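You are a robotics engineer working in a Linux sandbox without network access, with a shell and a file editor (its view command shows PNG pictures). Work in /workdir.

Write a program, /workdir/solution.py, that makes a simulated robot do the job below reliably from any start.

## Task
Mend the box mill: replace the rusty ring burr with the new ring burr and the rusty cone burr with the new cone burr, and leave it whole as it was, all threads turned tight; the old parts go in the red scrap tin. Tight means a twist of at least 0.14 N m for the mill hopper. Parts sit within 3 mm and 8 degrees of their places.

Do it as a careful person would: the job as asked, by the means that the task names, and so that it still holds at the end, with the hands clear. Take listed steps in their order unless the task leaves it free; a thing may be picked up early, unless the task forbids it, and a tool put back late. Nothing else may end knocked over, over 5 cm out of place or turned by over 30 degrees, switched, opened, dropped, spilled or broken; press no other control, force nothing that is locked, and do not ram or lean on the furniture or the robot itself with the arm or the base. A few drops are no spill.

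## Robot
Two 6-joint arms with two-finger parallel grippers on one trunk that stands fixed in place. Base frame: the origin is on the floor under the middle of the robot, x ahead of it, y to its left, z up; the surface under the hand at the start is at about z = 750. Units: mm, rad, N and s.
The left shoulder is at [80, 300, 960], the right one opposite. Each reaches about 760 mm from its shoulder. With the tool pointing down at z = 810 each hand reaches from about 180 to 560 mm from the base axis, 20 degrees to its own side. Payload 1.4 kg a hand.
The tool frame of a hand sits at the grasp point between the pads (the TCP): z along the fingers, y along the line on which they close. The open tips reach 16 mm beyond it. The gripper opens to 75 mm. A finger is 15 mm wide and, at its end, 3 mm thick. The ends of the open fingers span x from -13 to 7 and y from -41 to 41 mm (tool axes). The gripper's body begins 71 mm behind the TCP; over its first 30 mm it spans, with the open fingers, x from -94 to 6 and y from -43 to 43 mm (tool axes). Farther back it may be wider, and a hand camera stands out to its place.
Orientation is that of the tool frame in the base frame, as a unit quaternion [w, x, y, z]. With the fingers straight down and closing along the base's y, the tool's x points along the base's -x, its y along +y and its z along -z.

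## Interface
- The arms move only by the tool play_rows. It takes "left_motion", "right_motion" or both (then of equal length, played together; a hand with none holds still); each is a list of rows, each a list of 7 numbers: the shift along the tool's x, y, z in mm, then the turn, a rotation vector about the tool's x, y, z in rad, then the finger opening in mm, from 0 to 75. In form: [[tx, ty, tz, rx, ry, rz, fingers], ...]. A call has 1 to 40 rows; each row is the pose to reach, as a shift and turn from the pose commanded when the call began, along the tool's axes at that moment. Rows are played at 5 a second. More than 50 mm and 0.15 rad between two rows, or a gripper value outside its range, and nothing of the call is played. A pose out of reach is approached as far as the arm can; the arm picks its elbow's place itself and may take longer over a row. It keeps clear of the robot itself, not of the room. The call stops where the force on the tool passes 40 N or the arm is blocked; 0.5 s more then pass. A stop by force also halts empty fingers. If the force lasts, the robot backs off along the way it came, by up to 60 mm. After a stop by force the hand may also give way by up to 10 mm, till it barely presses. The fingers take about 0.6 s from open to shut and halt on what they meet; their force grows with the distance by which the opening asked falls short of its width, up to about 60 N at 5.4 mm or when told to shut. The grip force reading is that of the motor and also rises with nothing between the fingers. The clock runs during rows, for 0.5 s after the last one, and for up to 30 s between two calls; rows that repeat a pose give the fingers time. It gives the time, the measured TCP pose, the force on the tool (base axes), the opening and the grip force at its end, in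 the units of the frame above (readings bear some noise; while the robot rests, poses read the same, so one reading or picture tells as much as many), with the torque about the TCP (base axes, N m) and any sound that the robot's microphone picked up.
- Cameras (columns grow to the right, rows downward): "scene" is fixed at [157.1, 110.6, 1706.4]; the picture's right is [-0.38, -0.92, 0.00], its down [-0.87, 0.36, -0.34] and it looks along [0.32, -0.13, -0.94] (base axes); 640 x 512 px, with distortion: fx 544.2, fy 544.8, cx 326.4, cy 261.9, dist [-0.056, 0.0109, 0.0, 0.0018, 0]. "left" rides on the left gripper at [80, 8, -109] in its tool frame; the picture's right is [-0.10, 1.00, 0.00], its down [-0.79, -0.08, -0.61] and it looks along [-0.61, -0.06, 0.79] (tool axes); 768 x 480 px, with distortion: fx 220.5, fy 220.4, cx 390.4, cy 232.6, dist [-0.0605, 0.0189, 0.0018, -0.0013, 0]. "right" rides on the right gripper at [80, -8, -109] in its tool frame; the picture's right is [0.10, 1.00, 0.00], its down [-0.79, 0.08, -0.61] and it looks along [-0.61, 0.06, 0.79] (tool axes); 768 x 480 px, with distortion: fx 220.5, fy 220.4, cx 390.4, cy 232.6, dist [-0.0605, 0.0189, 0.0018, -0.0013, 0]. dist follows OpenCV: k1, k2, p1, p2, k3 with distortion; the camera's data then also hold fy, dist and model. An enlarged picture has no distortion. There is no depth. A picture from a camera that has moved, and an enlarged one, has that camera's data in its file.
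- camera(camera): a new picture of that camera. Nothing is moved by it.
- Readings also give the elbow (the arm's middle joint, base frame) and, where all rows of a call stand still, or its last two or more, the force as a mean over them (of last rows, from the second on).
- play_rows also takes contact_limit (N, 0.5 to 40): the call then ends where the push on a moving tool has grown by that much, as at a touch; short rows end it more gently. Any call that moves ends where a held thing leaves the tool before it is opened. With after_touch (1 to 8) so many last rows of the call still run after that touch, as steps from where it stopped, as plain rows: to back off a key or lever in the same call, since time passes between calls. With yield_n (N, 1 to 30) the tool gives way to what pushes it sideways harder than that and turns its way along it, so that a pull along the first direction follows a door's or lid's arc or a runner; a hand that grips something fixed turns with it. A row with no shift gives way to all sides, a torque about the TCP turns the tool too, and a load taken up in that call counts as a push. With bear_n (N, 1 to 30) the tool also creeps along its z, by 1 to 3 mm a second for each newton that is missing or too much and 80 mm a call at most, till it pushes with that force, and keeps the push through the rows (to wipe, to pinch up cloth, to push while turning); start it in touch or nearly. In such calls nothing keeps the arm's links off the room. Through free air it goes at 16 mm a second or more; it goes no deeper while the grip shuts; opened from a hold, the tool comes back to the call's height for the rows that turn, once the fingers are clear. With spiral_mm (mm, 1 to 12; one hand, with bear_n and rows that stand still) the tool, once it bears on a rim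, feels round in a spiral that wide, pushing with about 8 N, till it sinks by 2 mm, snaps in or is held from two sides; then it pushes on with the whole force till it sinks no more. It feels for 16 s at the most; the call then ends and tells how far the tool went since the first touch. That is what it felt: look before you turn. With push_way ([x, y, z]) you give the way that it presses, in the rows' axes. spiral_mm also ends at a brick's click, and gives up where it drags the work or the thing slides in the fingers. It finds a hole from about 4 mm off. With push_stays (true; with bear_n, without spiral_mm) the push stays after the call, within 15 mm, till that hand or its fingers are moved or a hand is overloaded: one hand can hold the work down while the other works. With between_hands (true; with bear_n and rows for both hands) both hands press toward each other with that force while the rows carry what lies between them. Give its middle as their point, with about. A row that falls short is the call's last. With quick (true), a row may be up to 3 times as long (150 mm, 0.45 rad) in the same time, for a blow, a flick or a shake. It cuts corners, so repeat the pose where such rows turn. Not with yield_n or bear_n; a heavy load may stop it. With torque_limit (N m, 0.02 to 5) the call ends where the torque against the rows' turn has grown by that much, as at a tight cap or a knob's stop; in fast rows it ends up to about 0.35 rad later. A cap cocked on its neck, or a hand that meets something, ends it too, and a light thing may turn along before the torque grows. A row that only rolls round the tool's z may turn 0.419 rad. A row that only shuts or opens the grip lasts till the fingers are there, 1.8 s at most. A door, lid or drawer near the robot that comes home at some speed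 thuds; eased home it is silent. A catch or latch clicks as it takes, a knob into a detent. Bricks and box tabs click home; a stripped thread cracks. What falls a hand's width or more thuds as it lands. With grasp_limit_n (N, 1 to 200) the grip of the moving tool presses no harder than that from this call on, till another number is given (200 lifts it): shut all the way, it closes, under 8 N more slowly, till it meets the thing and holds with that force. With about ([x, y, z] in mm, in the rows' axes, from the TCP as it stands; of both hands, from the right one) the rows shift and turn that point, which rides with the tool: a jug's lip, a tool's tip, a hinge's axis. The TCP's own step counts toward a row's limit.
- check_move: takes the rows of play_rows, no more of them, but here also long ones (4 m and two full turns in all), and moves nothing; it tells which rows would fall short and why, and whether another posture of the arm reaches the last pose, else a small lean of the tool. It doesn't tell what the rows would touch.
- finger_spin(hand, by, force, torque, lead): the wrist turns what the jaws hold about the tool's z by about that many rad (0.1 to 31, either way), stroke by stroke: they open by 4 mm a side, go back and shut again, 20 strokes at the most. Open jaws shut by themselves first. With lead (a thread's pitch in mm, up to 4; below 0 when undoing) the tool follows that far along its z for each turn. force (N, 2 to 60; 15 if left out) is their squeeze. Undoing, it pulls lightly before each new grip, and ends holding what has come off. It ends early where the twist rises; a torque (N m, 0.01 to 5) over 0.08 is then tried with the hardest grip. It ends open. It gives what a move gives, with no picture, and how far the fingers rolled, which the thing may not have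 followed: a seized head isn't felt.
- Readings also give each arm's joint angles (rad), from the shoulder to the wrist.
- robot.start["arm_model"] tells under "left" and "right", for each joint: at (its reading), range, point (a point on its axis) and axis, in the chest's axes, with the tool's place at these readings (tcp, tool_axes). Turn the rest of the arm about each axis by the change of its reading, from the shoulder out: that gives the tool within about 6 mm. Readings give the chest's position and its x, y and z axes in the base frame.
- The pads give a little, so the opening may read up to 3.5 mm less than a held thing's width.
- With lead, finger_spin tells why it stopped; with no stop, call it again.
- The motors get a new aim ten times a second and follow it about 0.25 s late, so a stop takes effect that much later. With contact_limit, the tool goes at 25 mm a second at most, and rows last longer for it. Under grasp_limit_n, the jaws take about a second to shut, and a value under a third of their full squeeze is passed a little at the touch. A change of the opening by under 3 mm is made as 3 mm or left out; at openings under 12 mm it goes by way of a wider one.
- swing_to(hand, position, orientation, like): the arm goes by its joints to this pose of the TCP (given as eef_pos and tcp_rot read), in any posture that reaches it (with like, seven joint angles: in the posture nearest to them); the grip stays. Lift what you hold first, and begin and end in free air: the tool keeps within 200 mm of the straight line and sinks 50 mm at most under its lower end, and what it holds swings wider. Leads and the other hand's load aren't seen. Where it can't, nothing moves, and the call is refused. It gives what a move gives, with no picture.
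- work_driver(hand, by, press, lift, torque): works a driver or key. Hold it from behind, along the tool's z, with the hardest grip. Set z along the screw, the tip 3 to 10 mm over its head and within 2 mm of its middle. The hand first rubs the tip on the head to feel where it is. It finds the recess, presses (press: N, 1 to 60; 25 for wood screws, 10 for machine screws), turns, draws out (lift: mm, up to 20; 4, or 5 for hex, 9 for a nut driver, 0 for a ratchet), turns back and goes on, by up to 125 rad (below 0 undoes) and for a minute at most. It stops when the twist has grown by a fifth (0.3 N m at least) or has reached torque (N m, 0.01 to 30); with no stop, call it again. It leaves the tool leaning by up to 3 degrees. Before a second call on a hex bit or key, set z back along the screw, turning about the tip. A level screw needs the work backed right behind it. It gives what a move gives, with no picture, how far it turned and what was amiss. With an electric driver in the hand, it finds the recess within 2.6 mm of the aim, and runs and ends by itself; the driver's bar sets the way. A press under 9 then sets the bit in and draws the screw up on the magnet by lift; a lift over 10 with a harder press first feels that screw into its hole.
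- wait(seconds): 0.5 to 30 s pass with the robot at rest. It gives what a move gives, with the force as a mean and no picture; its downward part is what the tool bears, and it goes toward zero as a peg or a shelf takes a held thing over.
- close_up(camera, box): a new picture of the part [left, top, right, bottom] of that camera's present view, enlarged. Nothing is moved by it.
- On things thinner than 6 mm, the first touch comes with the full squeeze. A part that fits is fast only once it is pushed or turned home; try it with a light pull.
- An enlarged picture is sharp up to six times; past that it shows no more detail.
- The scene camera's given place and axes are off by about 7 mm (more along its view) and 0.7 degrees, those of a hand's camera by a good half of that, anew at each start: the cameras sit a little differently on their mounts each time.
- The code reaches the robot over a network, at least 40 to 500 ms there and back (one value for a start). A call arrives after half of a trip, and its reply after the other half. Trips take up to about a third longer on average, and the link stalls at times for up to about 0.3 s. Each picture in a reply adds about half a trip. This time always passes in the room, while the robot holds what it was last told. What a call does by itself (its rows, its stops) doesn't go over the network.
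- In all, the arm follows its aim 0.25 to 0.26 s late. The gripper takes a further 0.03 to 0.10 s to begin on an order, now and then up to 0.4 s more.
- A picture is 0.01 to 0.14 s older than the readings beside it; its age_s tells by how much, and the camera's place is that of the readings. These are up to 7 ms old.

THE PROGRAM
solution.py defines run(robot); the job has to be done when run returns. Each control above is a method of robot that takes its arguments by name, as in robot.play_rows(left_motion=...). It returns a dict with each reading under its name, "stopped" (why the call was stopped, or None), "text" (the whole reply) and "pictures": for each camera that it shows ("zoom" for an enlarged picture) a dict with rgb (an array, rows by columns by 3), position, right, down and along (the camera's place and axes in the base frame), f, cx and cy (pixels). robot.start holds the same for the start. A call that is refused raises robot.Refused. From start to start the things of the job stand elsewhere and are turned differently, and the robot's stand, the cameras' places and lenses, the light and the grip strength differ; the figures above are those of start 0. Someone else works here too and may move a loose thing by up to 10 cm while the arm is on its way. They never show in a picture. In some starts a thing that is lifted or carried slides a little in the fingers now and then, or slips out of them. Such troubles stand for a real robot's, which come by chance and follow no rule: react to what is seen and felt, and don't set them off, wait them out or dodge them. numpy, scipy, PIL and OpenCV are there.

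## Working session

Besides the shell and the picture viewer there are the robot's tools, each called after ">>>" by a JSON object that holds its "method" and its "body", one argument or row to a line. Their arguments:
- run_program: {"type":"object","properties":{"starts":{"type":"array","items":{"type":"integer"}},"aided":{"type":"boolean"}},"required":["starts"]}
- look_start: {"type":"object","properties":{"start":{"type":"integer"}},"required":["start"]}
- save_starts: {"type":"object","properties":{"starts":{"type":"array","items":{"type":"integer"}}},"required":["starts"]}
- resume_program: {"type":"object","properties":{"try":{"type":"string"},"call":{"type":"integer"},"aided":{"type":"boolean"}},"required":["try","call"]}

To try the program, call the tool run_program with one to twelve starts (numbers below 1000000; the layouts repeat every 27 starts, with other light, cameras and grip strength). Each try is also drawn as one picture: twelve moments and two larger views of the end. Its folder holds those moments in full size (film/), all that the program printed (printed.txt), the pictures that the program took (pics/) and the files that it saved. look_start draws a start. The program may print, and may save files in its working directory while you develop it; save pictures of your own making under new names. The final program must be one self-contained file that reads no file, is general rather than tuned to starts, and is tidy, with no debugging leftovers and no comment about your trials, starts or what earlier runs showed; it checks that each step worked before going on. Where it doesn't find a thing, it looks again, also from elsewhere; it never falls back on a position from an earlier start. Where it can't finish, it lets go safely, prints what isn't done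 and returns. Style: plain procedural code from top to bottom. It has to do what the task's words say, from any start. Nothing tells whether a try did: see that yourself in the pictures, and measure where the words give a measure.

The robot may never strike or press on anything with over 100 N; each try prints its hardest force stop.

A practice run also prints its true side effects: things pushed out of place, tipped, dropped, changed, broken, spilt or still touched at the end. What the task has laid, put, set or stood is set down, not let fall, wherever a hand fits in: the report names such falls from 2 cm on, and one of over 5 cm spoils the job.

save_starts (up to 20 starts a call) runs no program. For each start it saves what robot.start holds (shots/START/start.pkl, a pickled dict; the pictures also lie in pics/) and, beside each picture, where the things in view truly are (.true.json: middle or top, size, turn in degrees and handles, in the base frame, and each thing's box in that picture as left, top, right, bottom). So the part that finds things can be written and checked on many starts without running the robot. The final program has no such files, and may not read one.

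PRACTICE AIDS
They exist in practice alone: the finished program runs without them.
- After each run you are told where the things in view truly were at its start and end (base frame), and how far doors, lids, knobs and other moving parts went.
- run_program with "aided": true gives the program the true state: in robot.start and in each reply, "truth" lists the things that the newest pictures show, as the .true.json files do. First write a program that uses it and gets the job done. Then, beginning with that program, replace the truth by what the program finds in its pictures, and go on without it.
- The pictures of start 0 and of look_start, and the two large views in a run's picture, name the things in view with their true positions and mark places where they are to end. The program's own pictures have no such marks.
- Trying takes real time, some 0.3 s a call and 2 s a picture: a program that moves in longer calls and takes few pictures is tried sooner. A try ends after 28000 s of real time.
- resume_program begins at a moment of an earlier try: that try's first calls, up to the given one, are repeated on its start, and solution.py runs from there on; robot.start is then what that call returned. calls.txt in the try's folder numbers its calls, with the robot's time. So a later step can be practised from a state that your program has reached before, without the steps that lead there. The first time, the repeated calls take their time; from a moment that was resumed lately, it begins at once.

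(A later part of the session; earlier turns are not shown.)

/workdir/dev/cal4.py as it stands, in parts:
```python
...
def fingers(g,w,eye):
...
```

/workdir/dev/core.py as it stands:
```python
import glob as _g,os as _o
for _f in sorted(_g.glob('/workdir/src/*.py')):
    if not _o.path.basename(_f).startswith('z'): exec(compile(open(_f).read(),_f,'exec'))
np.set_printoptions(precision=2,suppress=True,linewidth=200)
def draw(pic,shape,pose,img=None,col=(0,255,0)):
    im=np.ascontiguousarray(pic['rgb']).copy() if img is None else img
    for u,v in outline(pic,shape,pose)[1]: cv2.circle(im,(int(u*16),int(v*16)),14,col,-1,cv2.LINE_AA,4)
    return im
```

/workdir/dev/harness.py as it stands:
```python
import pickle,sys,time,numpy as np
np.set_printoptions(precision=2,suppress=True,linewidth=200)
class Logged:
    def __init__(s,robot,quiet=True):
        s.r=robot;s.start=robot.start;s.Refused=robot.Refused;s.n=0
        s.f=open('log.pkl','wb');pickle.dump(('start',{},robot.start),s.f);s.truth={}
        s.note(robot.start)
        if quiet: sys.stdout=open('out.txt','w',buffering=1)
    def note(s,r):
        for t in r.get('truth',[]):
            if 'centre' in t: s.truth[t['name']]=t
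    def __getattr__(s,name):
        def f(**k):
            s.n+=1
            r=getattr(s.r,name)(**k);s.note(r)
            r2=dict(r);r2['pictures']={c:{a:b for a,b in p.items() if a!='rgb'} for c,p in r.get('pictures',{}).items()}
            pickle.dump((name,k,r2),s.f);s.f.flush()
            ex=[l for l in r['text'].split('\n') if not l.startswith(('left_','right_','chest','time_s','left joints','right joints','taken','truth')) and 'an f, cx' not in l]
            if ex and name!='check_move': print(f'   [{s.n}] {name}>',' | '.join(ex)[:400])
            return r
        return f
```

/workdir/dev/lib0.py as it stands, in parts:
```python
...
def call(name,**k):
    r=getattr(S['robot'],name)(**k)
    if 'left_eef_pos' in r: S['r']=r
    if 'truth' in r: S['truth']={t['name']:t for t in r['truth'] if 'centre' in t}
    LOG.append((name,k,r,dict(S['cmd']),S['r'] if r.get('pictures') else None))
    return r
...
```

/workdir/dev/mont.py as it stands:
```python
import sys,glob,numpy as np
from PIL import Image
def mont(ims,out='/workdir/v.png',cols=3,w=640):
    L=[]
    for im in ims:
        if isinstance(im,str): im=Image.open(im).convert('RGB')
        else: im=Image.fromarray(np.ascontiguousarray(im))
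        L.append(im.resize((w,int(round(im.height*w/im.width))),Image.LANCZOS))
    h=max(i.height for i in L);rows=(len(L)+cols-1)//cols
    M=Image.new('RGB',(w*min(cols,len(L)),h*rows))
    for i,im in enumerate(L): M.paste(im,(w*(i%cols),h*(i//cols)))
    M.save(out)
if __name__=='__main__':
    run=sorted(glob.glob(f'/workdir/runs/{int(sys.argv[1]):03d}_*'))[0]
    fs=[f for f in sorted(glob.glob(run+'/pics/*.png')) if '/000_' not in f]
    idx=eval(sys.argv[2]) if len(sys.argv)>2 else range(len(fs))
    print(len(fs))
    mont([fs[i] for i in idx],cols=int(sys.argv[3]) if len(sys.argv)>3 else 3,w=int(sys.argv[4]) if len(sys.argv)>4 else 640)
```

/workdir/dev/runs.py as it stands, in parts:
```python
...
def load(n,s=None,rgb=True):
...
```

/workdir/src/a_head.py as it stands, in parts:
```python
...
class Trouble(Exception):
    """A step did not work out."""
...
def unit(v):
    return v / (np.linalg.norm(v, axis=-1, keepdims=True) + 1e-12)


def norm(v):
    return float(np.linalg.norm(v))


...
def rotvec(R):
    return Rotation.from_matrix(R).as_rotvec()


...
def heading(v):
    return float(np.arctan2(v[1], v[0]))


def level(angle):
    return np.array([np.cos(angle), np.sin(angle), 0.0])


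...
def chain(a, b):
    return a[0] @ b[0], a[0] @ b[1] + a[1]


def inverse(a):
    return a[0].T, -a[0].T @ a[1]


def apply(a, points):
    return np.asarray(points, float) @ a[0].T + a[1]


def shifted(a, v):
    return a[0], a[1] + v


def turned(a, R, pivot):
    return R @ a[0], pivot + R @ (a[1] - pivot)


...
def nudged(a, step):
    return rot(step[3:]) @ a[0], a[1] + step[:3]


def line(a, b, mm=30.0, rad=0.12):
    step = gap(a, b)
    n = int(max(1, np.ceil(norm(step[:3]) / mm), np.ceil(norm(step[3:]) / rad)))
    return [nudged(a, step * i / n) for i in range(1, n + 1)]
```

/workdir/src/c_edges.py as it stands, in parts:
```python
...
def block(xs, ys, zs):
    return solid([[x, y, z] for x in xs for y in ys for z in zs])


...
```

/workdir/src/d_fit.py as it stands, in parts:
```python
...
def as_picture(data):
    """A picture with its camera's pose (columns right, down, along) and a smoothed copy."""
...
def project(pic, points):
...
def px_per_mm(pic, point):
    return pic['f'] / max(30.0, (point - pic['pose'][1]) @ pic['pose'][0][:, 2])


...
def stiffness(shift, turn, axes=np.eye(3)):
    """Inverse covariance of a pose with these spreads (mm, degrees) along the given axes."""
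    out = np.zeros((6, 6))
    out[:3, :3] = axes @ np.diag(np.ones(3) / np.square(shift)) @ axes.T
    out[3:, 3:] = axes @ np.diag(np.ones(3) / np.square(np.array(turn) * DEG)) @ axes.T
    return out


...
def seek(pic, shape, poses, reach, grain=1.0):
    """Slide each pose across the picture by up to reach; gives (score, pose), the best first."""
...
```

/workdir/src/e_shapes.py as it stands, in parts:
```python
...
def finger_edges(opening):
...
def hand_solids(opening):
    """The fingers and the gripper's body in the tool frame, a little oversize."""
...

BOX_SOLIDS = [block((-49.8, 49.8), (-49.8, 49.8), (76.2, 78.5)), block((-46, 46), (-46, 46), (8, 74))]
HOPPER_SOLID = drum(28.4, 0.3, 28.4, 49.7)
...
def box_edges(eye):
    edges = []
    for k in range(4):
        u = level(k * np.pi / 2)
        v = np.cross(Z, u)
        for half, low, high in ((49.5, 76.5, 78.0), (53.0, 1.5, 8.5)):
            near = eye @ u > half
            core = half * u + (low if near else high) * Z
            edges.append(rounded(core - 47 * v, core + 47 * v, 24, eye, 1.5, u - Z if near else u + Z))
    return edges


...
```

```bash
cd /workdir/src; python3 - <<'E'
s=open('e_shapes.py').read()
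s=s.replace("((49.5, 76.5, 78.0), (53.0, 1.5, 8.5))","((49.55, 76.55, 78.15), (52.5, 4.45, 11.55))")
s=s.replace("block((-49.8, 49.8), (-49.8, 49.8), (76.2, 78.5))","block((-49.3, 49.3), (-49.3, 49.3), (76.5, 78.2))")
open('e_shapes.py','w').write(s)
E
cat > b_arm.py <<'E'
# ---------------------------------------------------------------- the arms

DOWN = np.diag([-1.0, 1.0, -1.0])
WRIST = np.array([44.0, 0.0, 166.3])
LIMITS = np.array([[-2.58, 2.58], [-1.53, 2.05], [0.30, 3.05], [-1.535, 1.535], [0.04, 3.10], [-2.058, 2.058]])


def forward(hand, q):
    s = SIDE[hand]
    R = rot(-s * q[0] * Z)
    p = np.array([60.0, s * 300, 960]) + 20 * R[:, 0]
    for angle, link in ((q[1], (0, 0, 264)), (q[2] - np.pi / 2, (245, 0, 60)), (q[3] - np.pi / 2, (0, 0, -74))):
        R = R @ rot(angle * Y)
        p = p + R @ link
    R = R @ rot(s * (q[4] - np.pi / 2) * X) @ rot(s * q[5] * Z) @ DOWN
    return R, p + R @ WRIST


def joints_for(hand, pose):
    """The joint readings at which the tool truly has this pose, or None."""
    s = SIDE[hand]
    w = pose[1] - pose[0] @ WRIST - [60, s * 300, 960]
    M = rot(-heading(w) * Z) @ pose[0] @ DOWN
    pitch, lean, roll = np.arctan2(M[0, 2], M[2, 2]), -np.arcsin(M[1, 2].clip(-1, 1)), np.arctan2(M[1, 0], M[1, 1])
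    out, up = np.hypot(w[0], w[1]) - 20 + 74 * np.sin(pitch), w[2] + 74 * np.cos(pitch)
    fore = np.hypot(245, 60)
    c = (out ** 2 + up ** 2 - 264 ** 2 - fore ** 2) / (2 * 264 * fore)
    if abs(c) > 1:
        return None
    shoulder = np.arctan2(out, up) - np.arctan2(fore * np.sqrt(1 - c * c), 264 + fore * c)
    elbow = np.arccos(c) + np.arctan2(60, 245)
    q = np.array([-s * heading(w), shoulder, elbow, pitch - shoulder - elbow + np.pi, s * lean + np.pi / 2, s * roll])
    return q - S['offsets'][hand]


def slack(hand, pose):
    """How far the tightest joint is from its end in this pose; below zero it is out of reach."""
    q = joints_for(hand, pose)
    return -1.0 if q is None else float(min((q - LIMITS[:, 0]).min(), (LIMITS[:, 1] - q).min()))


def bearing(hand, point):
    return heading(point - np.array([60, SIDE[hand] * 300, 0]))


def pointing(yaw, tilt):
    """Fingers down, the camera behind them as seen along yaw, then tilted forward by tilt."""
    return rot(yaw * Z) @ rot(-tilt * Y) @ DOWN


def reading(hand, name):
    return np.array(S['now'][hand + '_' + name], float)


def joints(hand):
    return np.delete(reading(hand, 'joint angles'), 2)


def opening(hand):
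    return float(reading(hand, 'grip_width'))


def read_pose(hand):
    return forward(hand, joints(hand))[0], reading(hand, 'eef_pos')


def tool(hand):
    """Where the tool truly is, as far as its joints' offsets are known."""
    q = joints(hand)
    return shifted(forward(hand, q + S['offsets'][hand]), reading(hand, 'eef_pos') - forward(hand, q)[1])


def act(control, **arguments):
    try:
        reply = getattr(S['robot'], control)(**arguments)
    except S['robot'].Refused as refusal:
        raise Trouble('the robot refused a move (%s)' % refusal)
    if 'left_eef_pos' in reply:
        S['now'] = reply
    return reply


def rows_for(hand, poses, fingers):
    here = inverse(forward(hand, joints_for(hand, tool(hand))))
    rows = []
    for pose in poses:
        q = joints_for(hand, pose)
        if q is None:
            raise Trouble('a pose is out of reach')
        R, p = chain(here, forward(hand, q))
        rows.append([*map(float, p), *map(float, rotvec(R)), float(fingers)])
    return rows


def follow(hand, poses, **options):
    """Lead the tool through these poses; gives the reply of the last call."""
    for i in range(0, len(poses), 40):
        rows = rows_for(hand, poses[i:i + 40], S['fingers'][hand])
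        reply = act('play_rows', **{hand + '_motion': rows}, **options)
        if reply['stopped']:
            break
    return reply


def glide(hand, pose, mm=25.0, rad=0.1, **options):
    return follow(hand, line(tool(hand), pose, mm, rad), **options)


def settle(hand, pose, within=0.6, tries=3):
    """The joints stick a little: ask again for what is missing."""
    for _ in range(tries):
        miss = gap(tool(hand), pose)
        if norm(miss[:3]) < within and norm(miss[3:]) < within * 0.6 * DEG:
            break
        glide(hand, pose)


def set_fingers(hand, width, **options):
    S['fingers'][hand] = width = float(np.clip(width, 0, 75))
    return act('play_rows', **{hand + '_motion': [[0, 0, 0, 0, 0, 0, width]] * 2}, **options)


E
cat > f_cam.py <<'E'
# ---------------------------------------------------------------- taking pictures

IDENTITY = (np.eye(3), np.zeros(3))


def mounted(camera, pic):
    """Give a hand camera's picture the measured mount, and mask the hand in it."""
    if camera in SIDE:
        here = tool(camera)
        pic['pose'] = chain(here, S['mount'][camera])
        pic['blockers'] = [(here, hand_solids(opening(camera)))]
    return pic


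def picture(camera):
    return mounted(camera, as_picture(act('camera', camera=camera)['pictures'][camera]))


def close_up(camera, point, half):
    """An enlarged picture that takes in half a width of so many mm round the point."""
    view = mounted(camera, dict(S['views'][camera]))
    rows, columns = view['rgb'].shape[:2]
    slant = unit(point - view['pose'][1]) @ view['pose'][0][:, 2]
    reach = np.clip(half * px_per_mm(view, point) / max(slant, 0.5), rows / 12, rows / 2) * np.array([columns / rows, 1])
    middle = np.clip(project(view, point)[0], reach, [columns, rows] - reach)
    box = [int(round(v)) for v in (*(middle - reach), *(middle + reach))]
    return mounted(camera, as_picture(act('close_up', camera=camera, box=box)['pictures']['zoom']))


def measure_mount(hand):
    """Find the camera's true place on the hand from its view of the open fingers."""
    pic = close_up(hand, tool(hand)[1], 40)
    pic['pose'], pic['blockers'] = S['mount'][hand], []
    shape = finger_edges(opening(hand))
    guesses = seek(pic, shape, [shifted(IDENTITY, d * pic['pose'][0][:, 2]) for d in range(-16, 17, 2)], 14, 0.5)
    fits = [fit([pic], shape, guess, stiffness(4, 0.3), (1, 0.7, 0.5, 0.3, 0.3, 0.2), IDENTITY) for _, guess in guesses[:3]]
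    pose, _, score = max(fits, key=lambda result: result[2])
    dbg('mount', hand, score, gap(IDENTITY, pose)[:3])
    if score > 0.7:
        S['mount'][hand] = chain(inverse(pose), S['mount'][hand])
    return score > 0.7


def lever_arms(hand, q):
    return np.array([gap(forward(hand, q), forward(hand, q + 1e-5 * e)) for e in np.eye(6)]).T / 1e-5


def solve_offsets(hand, sightings, mill):
    """The joints' offsets and the mill's pose that best explain several sightings of the mill.
    A sighting holds the joint readings and the tool's pose in the mill's frame."""
    offsets, start = np.zeros(6), mill
    prior = 1 / np.square([0.8 * DEG, 1.5 * DEG, 1.5 * DEG, 3 * DEG, 2 * DEG, 3 * DEG, 30, 30, 1.5, 10 * DEG])
    for _ in range(4):
        normal = np.diag(prior)
        pull = -prior * np.r_[offsets, gap(start, mill)[[0, 1, 2, 5]]]
        for q, in_mill in sightings:
            seen_at = chain(mill, in_mill)
            ease = np.zeros((6, 4))
            ease[:3, :3], ease[:, 3] = np.eye(3), np.r_[np.cross(Z, seen_at[1] - mill[1]), Z]
            weight = stiffness(1 + norm(in_mill[1]) ** 2 / 1e5, 0.25)
            rows = np.c_[lever_arms(hand, q + offsets), -ease]
            normal += rows.T @ weight @ rows
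            pull += rows.T @ weight @ gap(forward(hand, q + offsets), seen_at)
        step = np.linalg.solve(normal, pull)
        offsets, mill = offsets + step[:6], nudged(mill, np.r_[step[6:9], 0, 0, step[9]])
    return offsets, mill


def begin(robot):
    S.clear()
    S.update(robot=robot, now=robot.start, offsets={hand: np.zeros(6) for hand in SIDE},
             views={name: as_picture(data) for name, data in robot.start['pictures'].items()})
    S['fingers'] = {hand: 75.0 for hand in SIDE}
    S['mount'] = {hand: chain(inverse(read_pose(hand)), S['views'][hand]['pose']) for hand in SIDE}


E
cat >> ../dev/core.py <<'E'
def dbg(*a):
    print(*[np.round(x,2) if isinstance(x,(float,np.floating,np.ndarray)) else x for x in a])
def show(h,tag=''):
    R,p=tool(h);r=S['now'];print(tag,f"[{getattr(S['robot'],'n',0)}] t",r['time_s'],'p',np.round(p,1),'yaw',round(heading(np.cross(R[:,1],Z))/DEG,1),'F',r[h+'_contact_force'],'T',r[h+'_torque'],'w',r[h+'_grip_width'],r[h+'_grasp_force'])
def tr(*names):
    for n in names:
        t=S['robot'].truth.get(n)
        if t: print('     truth',n,t['centre'],t['yaw'],t['tilt'])
def keep(name):
    import pickle
    pickle.dump({k:v for k,v in S.items() if k not in('robot','now')},open('/workdir/dev/'+name+'.state','wb'));print('KEPT',name,'at call',S['robot'].n)
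def restore(robot,name):
    import pickle
    S.clear();S.update(pickle.load(open('/workdir/dev/'+name+'.state','rb')));S['robot']=robot;S['now']=robot.start
E
cd ..; cat > solution.py <<'E'
import sys; sys.path.insert(0,'/workdir/dev')
from core import *
from harness import Logged
def see_mill(h,M,shape=whole_mill,reach=30):
    pic=close_up(h,M[1]+90*Z,90)
    c=seek(pic,shape,[turned(shifted(M,Z*dz),rot(Z*a*DEG),M[1]) for a in(-4,0,4) for dz in(-10,0,10)],reach,1.5)
    P,info,sc=max([fit([pic],shape,g,stiffness(30,5),(3,3,2,2,1.4,1,.6,.4,.3,.3)) for _,g in c[:3]],key=lambda r:r[2])
    dbg('mill',sc,gap(M,P)*[1,1,1,57,57,57]);return P
def run(robot):
    robot=Logged(robot);begin(robot);T=robot.truth;h='left'
    M=(rot(Z*T['box mill']['yaw']*DEG),np.r_[T['box mill']['centre'][:2],750.])
    glide(h,shifted(tool(h),90*Z));az=bearing(h,M[1])
    glide(h,(pointing(az,.2),np.array([280,300,990.])));measure_mount(h)
    sg=[]
    for a,t in((-1.1,.3),(1.1,.3),(0,.45),(0,.15)):
        glide(h,(pointing(az+a,t),M[1]+225*Z+15*level(az+a)))
        P=see_mill(h,M);sg.append((joints(h),chain(inverse(P),tool(h))))
    S['offsets'][h],M=solve_offsets(h,sg,M);dbg(S['offsets'][h]/DEG,M[1])
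    M=see_mill(h,M)
    R=M[0]@pointing(az-heading(M[0][:,0]),12*DEG)
    set_fingers(h,40);glide(h,(R,apply(M,[0,0,200])));M=see_mill(h,M)
    g=(R,apply(M,[0,0,161]));glide(h,g,10);settle(h,g);show(h,'at crank')
    set_fingers(h,0,grasp_limit_n=30);show(h,'shut');close_up(h,tool(h)[1],30)
    for i in range(8):
        glide(h,shifted(tool(h),3*Z));show(h,'lift');tr('mill crank','box mill')
    close_up(h,tool(h)[1]-15*Z,25)
    glide(h,shifted(tool(h),40*Z));close_up(h,apply(M,[0,0,140]),15)
    spot=np.array([300,330,750.]);R2=rot(Z*(bearing(h,spot)-az))@R
    glide(h,(R2,spot+200*Z));glide(h,(R2,spot+35*Z));show(h,'over')
    glide(h,(R2,spot+10*Z),5,contact_limit=6);show(h,'down');tr('mill crank')
    set_fingers(h,50);glide(h,shifted(tool(h),200*Z));tr('mill crank');close_up(h,spot,70)
    set_fingers(h,75);glide(h,(R,apply(M,[0,0,200])));M=see_mill(h,M);close_up(h,apply(M,[0,0,140]),25)
    S['M']=M;keep('e1')
E
```

```text
(no output)
```

>>> {"method": "run_program", "body": {
  "starts": [0],
  "aided": true
}}

```text
start 0: the program ran to its end; ended at 49 s after 42 calls; force stops 0; side effects: none; picture: runs/007_start0/film.png
truly, at the start (base frame, mm): box mill middle [465.0, 223.0, 826.0], turned -122.0 degrees; new ring burr middle [485.0, -137.0, 776.0], turned 26.0 degrees; new cone burr middle [478.0, -212.0, 783.0], turned -171.0 degrees; mill hopper middle [465.0, 223.0, 860.0], turned -122.0 degrees; mill crank middle [447.0, 194.0, 906.0], turned -122.0 degrees; rusty ring burr middle [465.0, 223.0, 845.0], turned -122.0 degrees; rusty cone burr middle [465.0, 223.0, 852.0], turned -122.0 degrees; red scrap tin top [550.0, 15.0, 754.0], turned 44.0 degrees; spares board middle [488.0, -200.0, 758.0], turned -90.0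 degrees; red scrap tin middle [550.0, 15.0, 764.0], turned 44.0 degrees; shallow washing basket middle [410.0, 690.0, 772.0], turned 0.0 degrees; blue gym shorts middle [420.0, 698.0, 785.0], its own corners (two of the hem, then the upper outer ends) [[451.0, 741.0, 755.0], [353.0, 721.0, 755.0], [354.0, 759.0, 774.0], [430.0, 808.0, 756.0]], the middle of its top edge [334.0, 696.0, 807.0], 21% lying open
truly, at the end (base frame, mm): box mill middle [465.0, 223.0, 826.0], turned -122.0 degrees; new ring burr middle [485.0, -137.0, 776.0], turned 26.0 degrees; new cone burr middle [478.0, -212.0, 783.0], turned -171.0 degrees; mill hopper middle [465.0, 223.0, 860.0], turned -122.0 degrees; mill crank middle [286.0, 296.0, 765.0], turned -104.0 degrees; rusty ring burr middle [465.0, 223.0, 845.0], turned -122.0 degrees; rusty cone burr middle [465.0, 223.0, 852.0], turned -122.0 degrees; red scrap tin top [550.0, 15.0, 754.0], turned 44.0 degrees; spares board middle [488.0, -200.0, 758.0], turned -90.0 degrees; red scrap tin middle [550.0, 15.0, 764.0], turned 44.0 degrees; box mill leaflet middle [810.0, 0.0, 883.0], turned -90.0 degrees
```

```bash
cd /workdir; cat runs/007*/out.txt | cut -c1-220; python3 dev/mont.py 7 "[7,8,9,10,12]" 3 560
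```

```text
mount left 0.81 [1.78 2.13 2.77]
mill 0.82 [-0.74  0.52 -0.01  0.24  1.12 -2.44]
mill 0.89 [-9.39  5.66  0.57  0.76  2.21 -2.17]
mill 0.82 [-3.83  6.56 -0.8   0.8   1.55 -2.52]
mill 0.85 [-5.05  4.43  1.58  0.45  1.68 -2.37]
[ 0.01  0.04  0.11 -1.86  0.23  2.03] [473.76 222.88 750.11]
mill 0.87 [-0.13  0.    0.09  0.02  0.04  0.08]
mill 0.84 [-0.29  0.05  0.31 -0.04 -0.16  0.12]
at crank [19] t 24.8 p [472.9 222.4 911.8] yaw -10.9 F [-1.8, -0.3, 0.0] T [0.04, 0.04, -0.06] w 40.0 0.0
shut [20] t 27.0 p [473.2 221.9 911.7] yaw -10.9 F [-1.2, 0.5, 0.0] T [0.01, 0.01, -0.01] w 18.5 28.7
lift [22] t 28.0 p [473.2 222.  911.8] yaw -10.9 F [-4.2, 1.2, -2.5] T [0.05, 0.03, 0.03] w 18.5 29.2
     truth mill crank [447.0, 194.0, 906.0] -122.0 0
     truth box mill [465.0, 223.0, 826.0] -122.0 0
lift [23] t 28.9 p [473.1 222.2 912. ] yaw -10.9 F [-3.1, 0.9, -4.2] T [0.01, 0.04, 0.03] w 18.5 29.1
     truth mill crank [447.0, 194.0, 906.0] -122.0 0
     truth box mill [465.0, 223.0, 826.0] -122.0 0
   [24] play_rows> heard: pop
lift [24] t 29.7 p [472.7 221.8 915.8] yaw -10.9 F [-2.5, 0.5, -1.6] T [-0.02, -0.06, -0.05] w 18.5 29.5
     truth mill crank [447.0, 194.0, 910.0] -122.0 0
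     truth box mill [465.0, 223.0, 826.0] -122.0 0
lift [25] t 30.5 p [473.5 222.2 919.8] yaw -10.9 F [-0.3, 0.6, -0.7] T [0.01, -0.03, 0.0] w 18.5 29.4
     truth mill crank [447.0, 194.0, 914.0] -122.0 0
     truth box mill [465.0, 223.0, 826.0] -122.0 0
lift [26] t 31.3 p [472.9 222.2 922.3] yaw -10.9 F [-2.5, 0.6, -1.9] T [0.0, -0.03, -0.01] w 18.5 28.8
     truth mill crank [447.0, 194.0, 917.0] -122.0 0
     truth box mill [465.0, 223.0, 826.0] -122.0 0
lift [27] t 32.1 p [473.  222.8 925.3] yaw -10.7 F [-2.3, 0.8, -2.1] T [0.03, -0.05, 0.01] w 18.5 29.8
     truth mill crank [446.0, 194.0, 919.0] -122.0 0
     truth box mill [465.0, 223.0, 826.0] -122.0 0
lift [28] t 32.9 p [472.8 222.5 927.7] yaw -10.9 F [-1.4, 0.6, -2.7] T [-0.01, -0.07, -0.02] w 18.5 29.0
     truth mill crank [446.0, 194.0, 922.0] -122.0 0
     truth box mill [465.0, 223.0, 826.0] -122.0 0
lift [29] t 33.7 p [472.3 222.  930.7] yaw -10.9 F [-0.7, -0.2, -1.7] T [0.0, -0.03, -0.02] w 18.5 28.8
     truth mill crank [446.0, 194.0, 925.0] -122.0 0
     truth box mill [465.0, 223.0, 826.0] -122.0 0
over [34] t 39.6 p [300.5 329.  786.1] yaw 7.0 F [-0.9, -0.3, 1.7] T [0.06, 0.09, -0.01] w 18.5 29.0
   [35] play_rows> stopped in row 6 (left hand): the force on the tool changed by as much as was asked; the commanded pose now lies on the row's line, as far along as the tool got
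down [35] t 41.4 p [299.8 329.2 770.7] yaw 7.1 F [-0.4, 0.4, 0.6] T [0.03, 0.01, 0.0] w 18.5 29.6
     truth mill crank [286.0, 297.0, 765.0] -104.0 0
     truth mill crank [286.0, 296.0, 765.0] -104.0 0
mill 0.84 [-0.76 -0.33 -0.85  0.17  0.08 -0.27]
KEPT e1 at call 42
13
```

View /workdir/v.png

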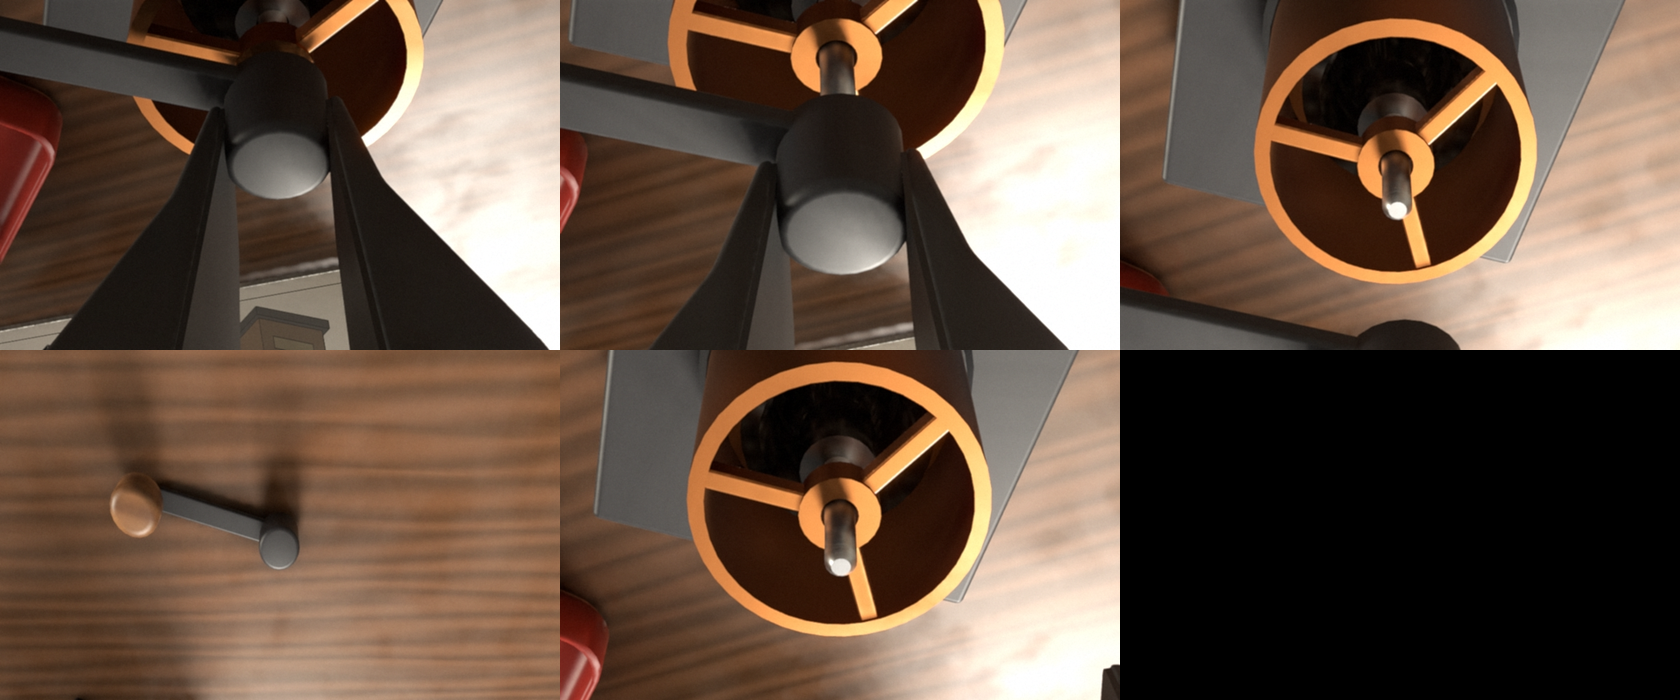

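```bash
cd /workdir; cat > dev/exp.py <<'E'
from core import *
from harness import Logged
def see_mill(h,M,shape=whole_mill,reach=30):
    pic=close_up(h,M[1]+90*Z,90)
    c=seek(pic,shape,[turned(shifted(M,Z*dz),rot(Z*a*DEG),M[1]) for a in(-4,0,4) for dz in(-10,0,10)],reach,1.5)
    P,info,sc=max([fit([pic],shape,g,stiffness(30,5),(3,3,2,2,1.4,1,.6,.4,.3,.3)) for _,g in c[:3]],key=lambda r:r[2])
    dbg('mill',sc,gap(M,P)*[1,1,1,57,57,57]);return P
def arc(pose,M,angle,rise=0,step=.1):
    n=int(np.ceil(abs(angle)/step));return [shifted(turned(pose,rot(M[0][:,2]*angle*i/n),M[1]),Z*rise*i/n) for i in range(1,n+1)]
E
cat > solution.py <<'E'
import sys; sys.path.insert(0,'/workdir/dev')
from exp import *
def run(robot):
    robot=Logged(robot);restore(robot,'e1');h='left';M=S['M'];az=bearing(h,M[1])
    R=M[0]@pointing(az-heading(M[0][:,0]),8*DEG);g=(R,apply(M,[0,0,122]))
    glide(h,g,15);settle(h,g);show(h,'at')
    for k in range(6):
        follow(h,arc(g,M,-1.05));g0=arc(g,M,-1.05)[-1];settle(h,g0);show(h,'back')
        set_fingers(h,0,grasp_limit_n=40);show(h,'shut')
        for j in range(6 if k==0 else 2):
            follow(h,arc(tool(h),M,.35 if k==0 else 1.05));show(h,'turn');tr('mill hopper');tr('box mill') if k==0 else 0
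        set_fingers(h,75);follow(h,arc(tool(h),M,-1.05))
    close_up(h,M[1]+90*Z,50)
    keep('e2')
E
```

```text
(no output)
```

>>> {"method": "resume_program", "body": {
  "try": "007_start0",
  "call": 42,
  "aided": true
}}

```text
start 0: the program ran to its end; ended at 156 s after 63 calls; force stops 0; side effects: none; picture: runs/008_start0/film.png
truly, at the start (base frame, mm): box mill middle [465.0, 223.0, 826.0], turned -122.0 degrees; new ring burr middle [485.0, -137.0, 776.0], turned 26.0 degrees; new cone burr middle [478.0, -212.0, 783.0], turned -171.0 degrees; mill hopper middle [465.0, 223.0, 860.0], turned -122.0 degrees; mill crank middle [447.0, 194.0, 906.0], turned -122.0 degrees; rusty ring burr middle [465.0, 223.0, 845.0], turned -122.0 degrees; rusty cone burr middle [465.0, 223.0, 852.0], turned -122.0 degrees; red scrap tin top [550.0, 15.0, 754.0], turned 44.0 degrees; spares board middle [488.0, -200.0, 758.0], turned -90.0 degrees; red scrap tin middle [550.0, 15.0, 764.0], turned 44.0 degrees; shallow washing basket middle [410.0, 690.0, 772.0], turned 0.0 degrees; blue gym shorts middle [420.0, 698.0, 785.0], its own corners (two of the hem, then the upper outer ends) [[451.0, 741.0, 755.0], [353.0, 721.0, 755.0], [354.0, 759.0, 774.0], [430.0, 808.0, 756.0]], the middle of its top edge [334.0, 696.0, 807.0], 21% lying open
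truly, at the end (base frame, mm): box mill middle [465.0, 223.0, 826.0], turned -122.0 degrees; new ring burr middle [485.0, -137.0, 776.0], turned 26.0 degrees; new cone burr middle [478.0, -212.0, 783.0], turned -171.0 degrees; mill hopper middle [465.0, 223.0, 864.0], turned -118.0 degrees; mill crank middle [286.0, 296.0, 765.0], turned -104.0 degrees; rusty ring burr middle [465.0, 223.0, 845.0], turned -122.0 degrees; rusty cone burr middle [465.0, 223.0, 852.0], turned -122.0 degrees; red scrap tin top [550.0, 15.0, 754.0], turned 44.0 degrees; spares board middle [488.0, -200.0, 758.0], turned -90.0 degrees; red scrap tin middle [550.0, 15.0, 764.0], turned 44.0 degrees; box mill leaflet middle [810.0, 0.0, 883.0], turned -90.0 degrees
```

```bash
cd /workdir; cat runs/008*/out.txt | cut -c1-170 | grep -v "^back"
```

```text
at [4] t 53.6 p [472.4 222.3 870.8] yaw -10.7 F [1.0, -1.1, -1.3] T [0.01, 0.0, 0.03] w 74.5 0.2
shut [9] t 60.5 p [472.8 221.9 873.1] yaw -70.7 F [-2.0, 0.8, 0.0] T [-0.07, -0.02, -0.06] w 56.8 35.1
turn [10] t 61.9 p [472.6 222.5 872.9] yaw -52.1 F [-3.1, 2.2, 0.4] T [-0.19, 0.32, -0.15] w 56.8 34.4
     truth mill hopper [465.0, 223.0, 860.0] -103.0 0
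     truth box mill [465.0, 223.0, 826.0] -122.0 0
turn [11] t 63.3 p [472.2 222.  873.1] yaw -31.2 F [-2.0, -0.1, -0.2] T [-0.14, 0.15, -0.12] w 56.8 34.6
     truth mill hopper [465.0, 223.0, 860.0] -82.0 0
     truth box mill [465.0, 223.0, 826.0] -122.0 0
turn [12] t 64.8 p [472.  222.5 873.2] yaw -11.1 F [1.4, 0.1, -0.1] T [-0.23, -0.03, -0.13] w 56.8 35.0
     truth mill hopper [465.0, 223.0, 860.0] -62.0 0
     truth box mill [465.0, 223.0, 826.0] -122.0 0
turn [13] t 66.2 p [472.1 222.2 873. ] yaw 8.8 F [1.5, 0.3, 2.7] T [-0.14, 0.05, -0.1] w 56.8 34.2
     truth mill hopper [465.0, 223.0, 861.0] -42.0 0
     truth box mill [465.0, 223.0, 826.0] -122.0 0
turn [14] t 67.6 p [472.2 222.  873.3] yaw 29.0 F [-2.7, 1.5, 1.0] T [-0.08, 0.01, -0.11] w 56.8 35.1
     truth mill hopper [465.0, 223.0, 861.0] -22.0 0
     truth box mill [465.0, 223.0, 826.0] -122.0 0
turn [15] t 69.0 p [472.1 221.8 873.6] yaw 49.0 F [3.2, 0.1, 2.0] T [-0.04, 0.09, -0.08] w 56.8 34.7
     truth mill hopper [465.0, 223.0, 861.0] -2.0 0
     truth box mill [465.0, 223.0, 826.0] -122.0 0
shut [22] t 79.9 p [473.  222.2 871.5] yaw -70.8 F [-1.0, -0.4, 0.1] T [-0.03, 0.02, 0.02] w 56.8 34.8
turn [23] t 82.7 p [472.4 222.8 871.8] yaw -11.2 F [-0.7, 0.2, -0.6] T [-0.16, 0.0, -0.09] w 56.8 34.9
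     truth mill hopper [465.0, 223.0, 861.0] 58.0 0
turn [24] t 85.5 p [471.9 220.8 872.1] yaw 49.1 F [-6.4, 1.0, -0.3] T [0.06, 0.12, -0.1] w 56.8 34.4
     truth mill hopper [465.0, 223.0, 861.0] 119.0 0
shut [31] t 96.4 p [473.2 222.8 873.1] yaw -71.0 F [-2.4, 0.7, -0.4] T [-0.04, -0.03, 0.02] w 56.7 34.4
turn [32] t 99.2 p [472.4 222.6 873.6] yaw -11.5 F [-0.7, 1.4, -0.3] T [-0.14, 0.03, -0.11] w 56.7 34.6
     truth mill hopper [465.0, 223.0, 862.0] 179.0 0
turn [33] t 102.1 p [472.2 222.  873.6] yaw 48.7 F [4.8, -0.5, 0.6] T [-0.27, -0.35, -0.05] w 56.7 34.3
     truth mill hopper [465.0, 223.0, 862.0] -121.0 0
shut [40] t 113.0 p [473.7 221.8 872.6] yaw -71.2 F [0.0, -0.2, 0.0] T [0.08, -0.07, 0.01] w 56.7 34.8
turn [41] t 115.9 p [473.  222.5 873. ] yaw -11.6 F [-1.1, -0.6, 0.9] T [-0.09, -0.01, -0.06] w 56.6 34.3
     truth mill hopper [465.0, 223.0, 862.0] -61.0 0
turn [42] t 118.7 p [472.7 223.1 873.4] yaw 49.0 F [3.2, 0.1, 0.6] T [-0.02, 0.05, -0.08] w 56.6 33.7
     truth mill hopper [465.0, 223.0, 863.0] 0.0 0
shut [49] t 129.6 p [473.5 222.  871.4] yaw -70.9 F [1.4, -0.2, 0.3] T [0.05, -0.15, 0.03] w 56.6 34.5
turn [50] t 132.4 p [473.  222.7 872. ] yaw -11.2 F [1.4, -0.1, -0.2] T [-0.16, 0.04, -0.09] w 56.6 34.4
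     truth mill hopper [465.0, 223.0, 863.0] 60.0 0
turn [51] t 135.2 p [472.4 222.2 872.2] yaw 49.0 F [-1.3, 0.3, -0.4] T [-0.23, -0.36, -0.09] w 56.4 33.5
     truth mill hopper [465.0, 223.0, 863.0] 121.0 0
shut [58] t 146.3 p [473.2 222.  873.7] yaw -70.6 F [3.3, -0.2, 1.2] T [-0.09, 0.26, 0.01] w 56.4 35.2
turn [59] t 149.2 p [472.9 222.5 874.1] yaw -10.8 F [4.3, -0.3, 0.2] T [-0.2, 0.11, -0.12] w 56.3 34.6
     truth mill hopper [465.0, 223.0, 864.0] -179.0 0
turn [60] t 152.0 p [472.2 222.8 874.1] yaw 49.2 F [6.3, -2.0, 2.0] T [0.07, -0.07, -0.05] w 56.1 33.9
     truth mill hopper [465.0, 223.0, 864.0] -118.0 0
KEPT e2 at call 63
```

```bash
cd /workdir; cat > solution.py <<'E'
import sys; sys.path.insert(0,'/workdir/dev')
from exp import *
def run(robot):
    robot=Logged(robot);restore(robot,'e2');h='left';M=S['M'];az=bearing(h,M[1])
    R=M[0]@pointing(az-heading(M[0][:,0]),8*DEG);g=(R,apply(M,[0,0,124]))
    free=False
    for k in range(6):
        follow(h,arc(g,M,-1.05));g0=arc(g,M,-1.05)[-1];settle(h,g0)
        set_fingers(h,0,grasp_limit_n=40);show(h,'shut')
        for j in range(2):
            follow(h,arc(tool(h),M,1.05));show(h,'turn');tr('mill hopper')
            z=tool(h)[1][2];p=tool(h)
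            glide(h,shifted(p,8*Z),2,contact_limit=6);show(h,'pull');tr('mill hopper','box mill')
            if tool(h)[1][2]>z+5: free=True;break
            glide(h,p)
        if free: break
        set_fingers(h,75);follow(h,arc(tool(h),M,-1.05))
    if j==1: follow(h,arc(tool(h),M,-1.05))
    for i in range(4): glide(h,shifted(tool(h),16*Z),8);show(h,'up');tr('mill hopper')
    close_up(h,tool(h)[1]-40*Z,70)
    glide(h,shifted(tool(h),20*Z));close_up(h,tool(h)[1]-10*Z,40)
    close_up('scene',tool(h)[1],80)
    spot=np.array([370,420,750.]);R2=rot(Z*(bearing(h,spot)-az))@R
    glide(h,(R2,spot+200*Z));glide(h,(R2,spot+50*Z));show(h,'over')
    glide(h,(R2,spot+20*Z),5,contact_limit=6);show(h,'down');tr('mill hopper')
    set_fingers(h,75);glide(h,shifted(tool(h),170*Z));tr('mill hopper');close_up(h,spot+25*Z,45)
    for a,t in((-1,.4),(1,.2),(0,.6),(0,.1)):
        glide(h,(pointing(az+a,t),M[1]+200*Z));close_up(h,M[1]+80*Z,85);close_up(h,M[1]+110*Z,35)
    keep('e3')
E
```

```text
(no output)
```

>>> {"method": "resume_program", "body": {
  "try": "008_start0",
  "call": 105,
  "aided": true
}}

```text
start 0: the program ran to its end; ended at 315 s after 102 calls; force stops 0; side effects: none; picture: runs/009_start0/film.png
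truly, at the start (base frame, mm): box mill middle [465.0, 223.0, 826.0], turned -122.0 degrees; new ring burr middle [485.0, -137.0, 776.0], turned 26.0 degrees; new cone burr middle [478.0, -212.0, 783.0], turned -171.0 degrees; mill hopper middle [465.0, 223.0, 860.0], turned -122.0 degrees; mill crank middle [447.0, 194.0, 906.0], turned -122.0 degrees; rusty ring burr middle [465.0, 223.0, 845.0], turned -122.0 degrees; rusty cone burr middle [465.0, 223.0, 852.0], turned -122.0 degrees; red scrap tin top [550.0, 15.0, 754.0], turned 44.0 degrees; spares board middle [488.0, -200.0, 758.0], turned -90.0 degrees; red scrap tin middle [550.0, 15.0, 764.0], turned 44.0 degrees; shallow washing basket middle [410.0, 690.0, 772.0], turned 0.0 degrees; blue gym shorts middle [420.0, 698.0, 785.0], its own corners (two of the hem, then the upper outer ends) [[451.0, 741.0, 755.0], [353.0, 721.0, 755.0], [354.0, 759.0, 774.0], [430.0, 808.0, 756.0]], the middle of its top edge [334.0, 696.0, 807.0], 21% lying open
truly, at the end (base frame, mm): box mill middle [465.0, 223.0, 826.0], turned -122.0 degrees; new ring burr middle [485.0, -137.0, 776.0], turned 26.0 degrees; new cone burr middle [478.0, -212.0, 783.0], turned -171.0 degrees; mill hopper middle [465.0, 223.0, 864.0], turned -116.0 degrees; mill crank middle [286.0, 296.0, 765.0], turned -104.0 degrees; rusty ring burr middle [465.0, 223.0, 845.0], turned -122.0 degrees; rusty cone burr middle [465.0, 223.0, 852.0], turned -122.0 degrees; red scrap tin top [550.0, 15.0, 754.0], turned 44.0 degrees; spares board middle [488.0, -200.0, 758.0], turned -90.0 degrees; red scrap tin middle [550.0, 15.0, 764.0], turned 44.0 degrees; box mill leaflet middle [810.0, 0.0, 883.0], turned -90.0 degrees
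```

```bash
cd /workdir; tail -2 runs/008*/calls.txt; cat runs/009*/out.txt | cut -c1-150 | grep -v "^back"; python3 dev/mont.py 9 "[0,1,3,5,9,11]" 3 600
```

```text
104 156.1 s play_rows
105 156.2 s close_up
shut [3] t 161.6 p [472.6 221.8 875. ] yaw -71.0 F [0.1, 0.0, 0.0] T [-0.05, -0.02, -0.02] w 56.1 35.6
turn [4] t 164.4 p [472.3 222.5 874.8] yaw -10.9 F [-6.2, 0.8, -0.5] T [0.04, 0.0, -0.03] w 56.1 35.3
     truth mill hopper [465.0, 223.0, 864.0] -58.0 0
   [5] play_rows> stopped in row 1 (left hand): the force on the tool changed by as much as was asked; the commanded pose now lies on the row's line, 
pull [5] t 165.3 p [472.3 222.4 874.9] yaw -11.0 F [-0.7, 0.0, -0.2] T [-0.01, 0.03, 0.02] w 56.1 36.3
     truth mill hopper [465.0, 223.0, 864.0] -58.0 0
     truth box mill [465.0, 223.0, 826.0] -122.0 0
turn [7] t 168.9 p [472.6 222.6 874.6] yaw 49.2 F [-8.5, 0.9, -0.6] T [-0.07, 0.0, -0.07] w 56.1 36.1
     truth mill hopper [465.0, 223.0, 864.0] 2.0 0
   [8] play_rows> stopped in row 4 (left hand): the force on the tool changed by as much as was asked; the commanded pose now lies on the row's line, 
pull [8] t 170.6 p [471.8 222.1 875.6] yaw 49.2 F [8.3, -2.0, -0.7] T [-0.04, 0.04, 0.03] w 56.1 35.8
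     truth mill hopper [465.0, 223.0, 864.0] 3.0 1
     truth box mill [465.0, 223.0, 826.0] -122.0 0
shut [16] t 182.7 p [473.5 221.8 875.9] yaw -70.6 F [-1.6, -0.1, -0.2] T [-0.04, -0.03, 0.0] w 55.9 35.6
turn [17] t 185.5 p [473.5 222.9 875.8] yaw -10.8 F [1.5, -1.5, 0.0] T [0.02, 0.05, -0.07] w 55.9 35.3
     truth mill hopper [465.0, 223.0, 864.0] 63.0 0
   [18] play_rows> stopped in row 2 (left hand): the force on the tool changed by as much as was asked; the commanded pose now lies on the row's line,
pull [18] t 186.6 p [473.5 222.2 876.1] yaw -10.8 F [3.1, 0.3, 1.0] T [-0.02, 0.0, -0.04] w 55.9 35.3
     truth mill hopper [465.0, 223.0, 864.0] 63.0 0
     truth box mill [465.0, 223.0, 826.0] -122.0 0
turn [20] t 190.2 p [472.9 224.  875.8] yaw 49.4 F [-2.8, 0.2, 0.0] T [0.01, -0.03, -0.06] w 55.9 34.9
     truth mill hopper [465.0, 224.0, 864.0] 123.0 0
   [21] play_rows> stopped in row 4 (left hand): the force on the tool changed by as much as was asked; the commanded pose now lies on the row's line,
pull [21] t 191.6 p [472.7 223.8 876. ] yaw 49.7 F [8.1, -0.7, -0.4] T [0.06, -0.03, 0.01] w 55.9 35.4
     truth mill hopper [465.0, 224.0, 864.0] 123.0 0
     truth box mill [465.0, 223.0, 826.0] -122.0 0
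shut [28] t 202.8 p [472.7 222.9 874.6] yaw -70.9 F [-1.8, 0.8, 0.4] T [-0.03, -0.01, 0.03] w 55.7 35.7
turn [29] t 205.6 p [472.  223.2 874.6] yaw -11.3 F [-7.5, 0.6, -0.7] T [0.02, 0.0, 0.03] w 55.7 35.6
     truth mill hopper [465.0, 223.0, 864.0] -176.0 1
   [30] play_rows> stopped in row 4 (left hand): the force on the tool changed by as much as was asked; the commanded pose now lies on the row's line,
pull [30] t 207.2 p [471.5 222.7 876.8] yaw -11.3 F [-0.4, -0.1, -0.8] T [0.0, 0.01, -0.02] w 55.7 35.2
     truth mill hopper [464.0, 223.0, 866.0] -176.0 1
     truth box mill [465.0, 223.0, 826.0] -122.0 0
turn [32] t 210.8 p [471.9 222.1 874.4] yaw 49.0 F [4.7, -0.6, -1.7] T [-0.02, -0.06, -0.08] w 55.7 35.9
     truth mill hopper [465.0, 224.0, 864.0] -116.0 0
   [33] play_rows> stopped in row 3 (left hand): the force on the tool changed by as much as was asked; the commanded pose now lies on the row's line,
pull [33] t 212.0 p [471.8 222.2 874.1] yaw 48.9 F [0.0, -0.3, 0.2] T [0.03, -0.05, 0.01] w 55.7 35.7
     truth mill hopper [465.0, 224.0, 864.0] -116.0 0
     truth box mill [465.0, 223.0, 826.0] -122.0 0
shut [41] t 224.1 p [473.  221.5 875.4] yaw -70.9 F [2.4, -0.6, 1.4] T [-0.01, 0.03, -0.01] w 55.7 36.0
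turn [42] t 226.9 p [473.1 223.2 875.5] yaw -11.0 F [2.0, -0.7, -0.6] T [0.0, 0.02, -0.01] w 55.7 35.0
     truth mill hopper [465.0, 223.0, 864.0] -56.0 0
   [43] play_rows> stopped in row 3 (left hand): the force on the tool changed by as much as was asked; the commanded pose now lies on the row's line,
pull [43] t 228.2 p [473.1 222.1 875.4] yaw -11.2 F [0.2, 0.0, -0.2] T [-0.03, -0.02, 0.04] w 55.7 35.4
     truth mill hopper [465.0, 223.0, 864.0] -56.0 0
     truth box mill [465.0, 223.0, 826.0] -122.0 0
turn [45] t 231.8 p [472.6 222.8 875.1] yaw 49.5 F [-3.8, 0.4, -0.8] T [-0.07, -0.01, -0.08] w 55.7 35.3
     truth mill hopper [465.0, 223.0, 864.0] 5.0 0
   [46] play_rows> stopped in row 2 (left hand): the force on the tool changed by as much as was asked; the commanded pose now lies on the row's line,
pull [46] t 232.9 p [472.4 223.  875.1] yaw 49.5 F [0.1, -0.1, 0.5] T [-0.01, -0.05, 0.01] w 55.7 35.5
     truth mill hopper [465.0, 223.0, 864.0] 5.0 0
     truth box mill [465.0, 223.0, 826.0] -122.0 0
shut [54] t 244.7 p [473.  221.9 873.7] yaw -70.7 F [2.4, -0.8, 0.5] T [0.0, 0.08, 0.02] w 55.7 35.7
turn [55] t 247.5 p [472.8 222.1 873.7] yaw -11.0 F [3.1, -1.1, 1.2] T [-0.06, 0.05, -0.03] w 55.7 36.0
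     truth mill hopper [465.0, 223.0, 864.0] 64.0 0
   [56] play_rows> stopped in row 3 (left hand): the force on the tool changed by as much as was asked; the commanded pose now lies on the row's line,
pull [56] t 248.8 p [473.2 221.9 873.7] yaw -10.8 F [3.2, -1.4, 0.3] T [-0.02, 0.01, -0.03] w 55.7 36.4
     truth mill hopper [465.0, 223.0, 864.0] 65.0 0
     truth box mill [465.0, 223.0, 826.0] -122.0 0
turn [58] t 252.5 p [472.8 222.2 873.8] yaw 49.0 F [1.9, -0.1, 0.5] T [-0.05, -0.04, -0.01] w 55.7 35.7
     truth mill hopper [465.0, 223.0, 864.0] 124.0 0
   [59] play_rows> stopped in row 1 (left hand): the force on the tool changed by as much as was asked; the commanded pose now lies on the row's line,
pull [59] t 253.4 p [472.7 222.4 873.7] yaw 48.8 F [-0.5, -0.8, 0.3] T [-0.01, -0.03, 0.01] w 55.7 36.5
     truth mill hopper [465.0, 223.0, 864.0] 124.0 0
     truth box mill [465.0, 223.0, 826.0] -122.0 0
shut [67] t 265.3 p [472.7 222.1 873.9] yaw -71.0 F [-0.7, 0.6, 0.8] T [-0.01, -0.01, -0.02] w 55.7 36.0
turn [68] t 268.2 p [472.1 222.1 873.8] yaw -11.3 F [-5.5, 1.4, 0.7] T [-0.01, 0.03, -0.07] w 55.7 36.0
     truth mill hopper [465.0, 223.0, 864.0] -176.0 0
   [69] play_rows> stopped in row 4 (left hand): the force on the tool changed by as much as was asked; the commanded pose now lies on the row's line,
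pull [69] t 269.9 p [472.4 222.6 875.4] yaw -11.1 F [1.0, -0.2, -1.5] T [0.02, -0.03, -0.02] w 55.7 36.1
     truth mill hopper [465.0, 223.0, 866.0] -176.0 0
     truth box mill [465.0, 223.0, 826.0] -122.0 0
turn [71] t 273.6 p [472.2 221.7 874.4] yaw 48.7 F [3.3, -0.5, 0.3] T [-0.07, -0.04, -0.04] w 55.7 36.5
     truth mill hopper [465.0, 223.0, 864.0] -116.0 0
   [72] play_rows> stopped in row 4 (left hand): the force on the tool changed by as much as was asked; the commanded pose now lies on the row's line,
pull [72] t 275.1 p [472.6 221.8 874.4] yaw 48.8 F [5.2, -0.8, 1.7] T [-0.05, -0.06, -0.01] w 55.7 35.9
     truth mill hopper [465.0, 223.0, 864.0] -116.0 0
     truth box mill [465.0, 223.0, 826.0] -122.0 0
up [77] t 284.1 p [472.  222.3 887.6] yaw -71.2 F [-0.5, 0.2, -0.7] T [0.03, -0.03, -0.04] w 74.8 0.0
     truth mill hopper [465.0, 223.0, 864.0] -116.0 0
up [78] t 285.1 p [471.7 222.8 903.3] yaw -71.1 F [-1.1, 0.1, -1.7] T [-0.01, -0.03, 0.01] w 74.8 0.0
     truth mill hopper [465.0, 223.0, 864.0] -116.0 0
up [79] t 286.1 p [471.9 222.3 920.8] yaw -71.2 F [-5.5, 1.9, -2.4] T [-0.01, -0.09, -0.01] w 74.8 0.1
     truth mill hopper [465.0, 223.0, 864.0] -116.0 0
up [80] t 287.1 p [472.3 221.4 936.2] yaw -71.3 F [-0.2, 0.2, -1.4] T [0.01, -0.01, -0.05] w 74.8 0.1
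     truth mill hopper [465.0, 223.0, 864.0] -116.0 0
over [86] t 294.4 p [371.7 421.9 801.8] yaw 21.5 F [-1.0, -0.6, 2.7] T [0.0, 0.08, 0.05] w 74.8 0.0
down [87] t 296.4 p [369.7 420.7 771.1] yaw 21.4 F [0.0, 0.4, 0.9] T [-0.02, 0.03, 0.0] w 74.8 0.0
     truth mill hopper [465.0, 223.0, 864.0] -116.0 0
     truth mill hopper [465.0, 223.0, 864.0] -116.0 0
KEPT e3 at call 102
13
```

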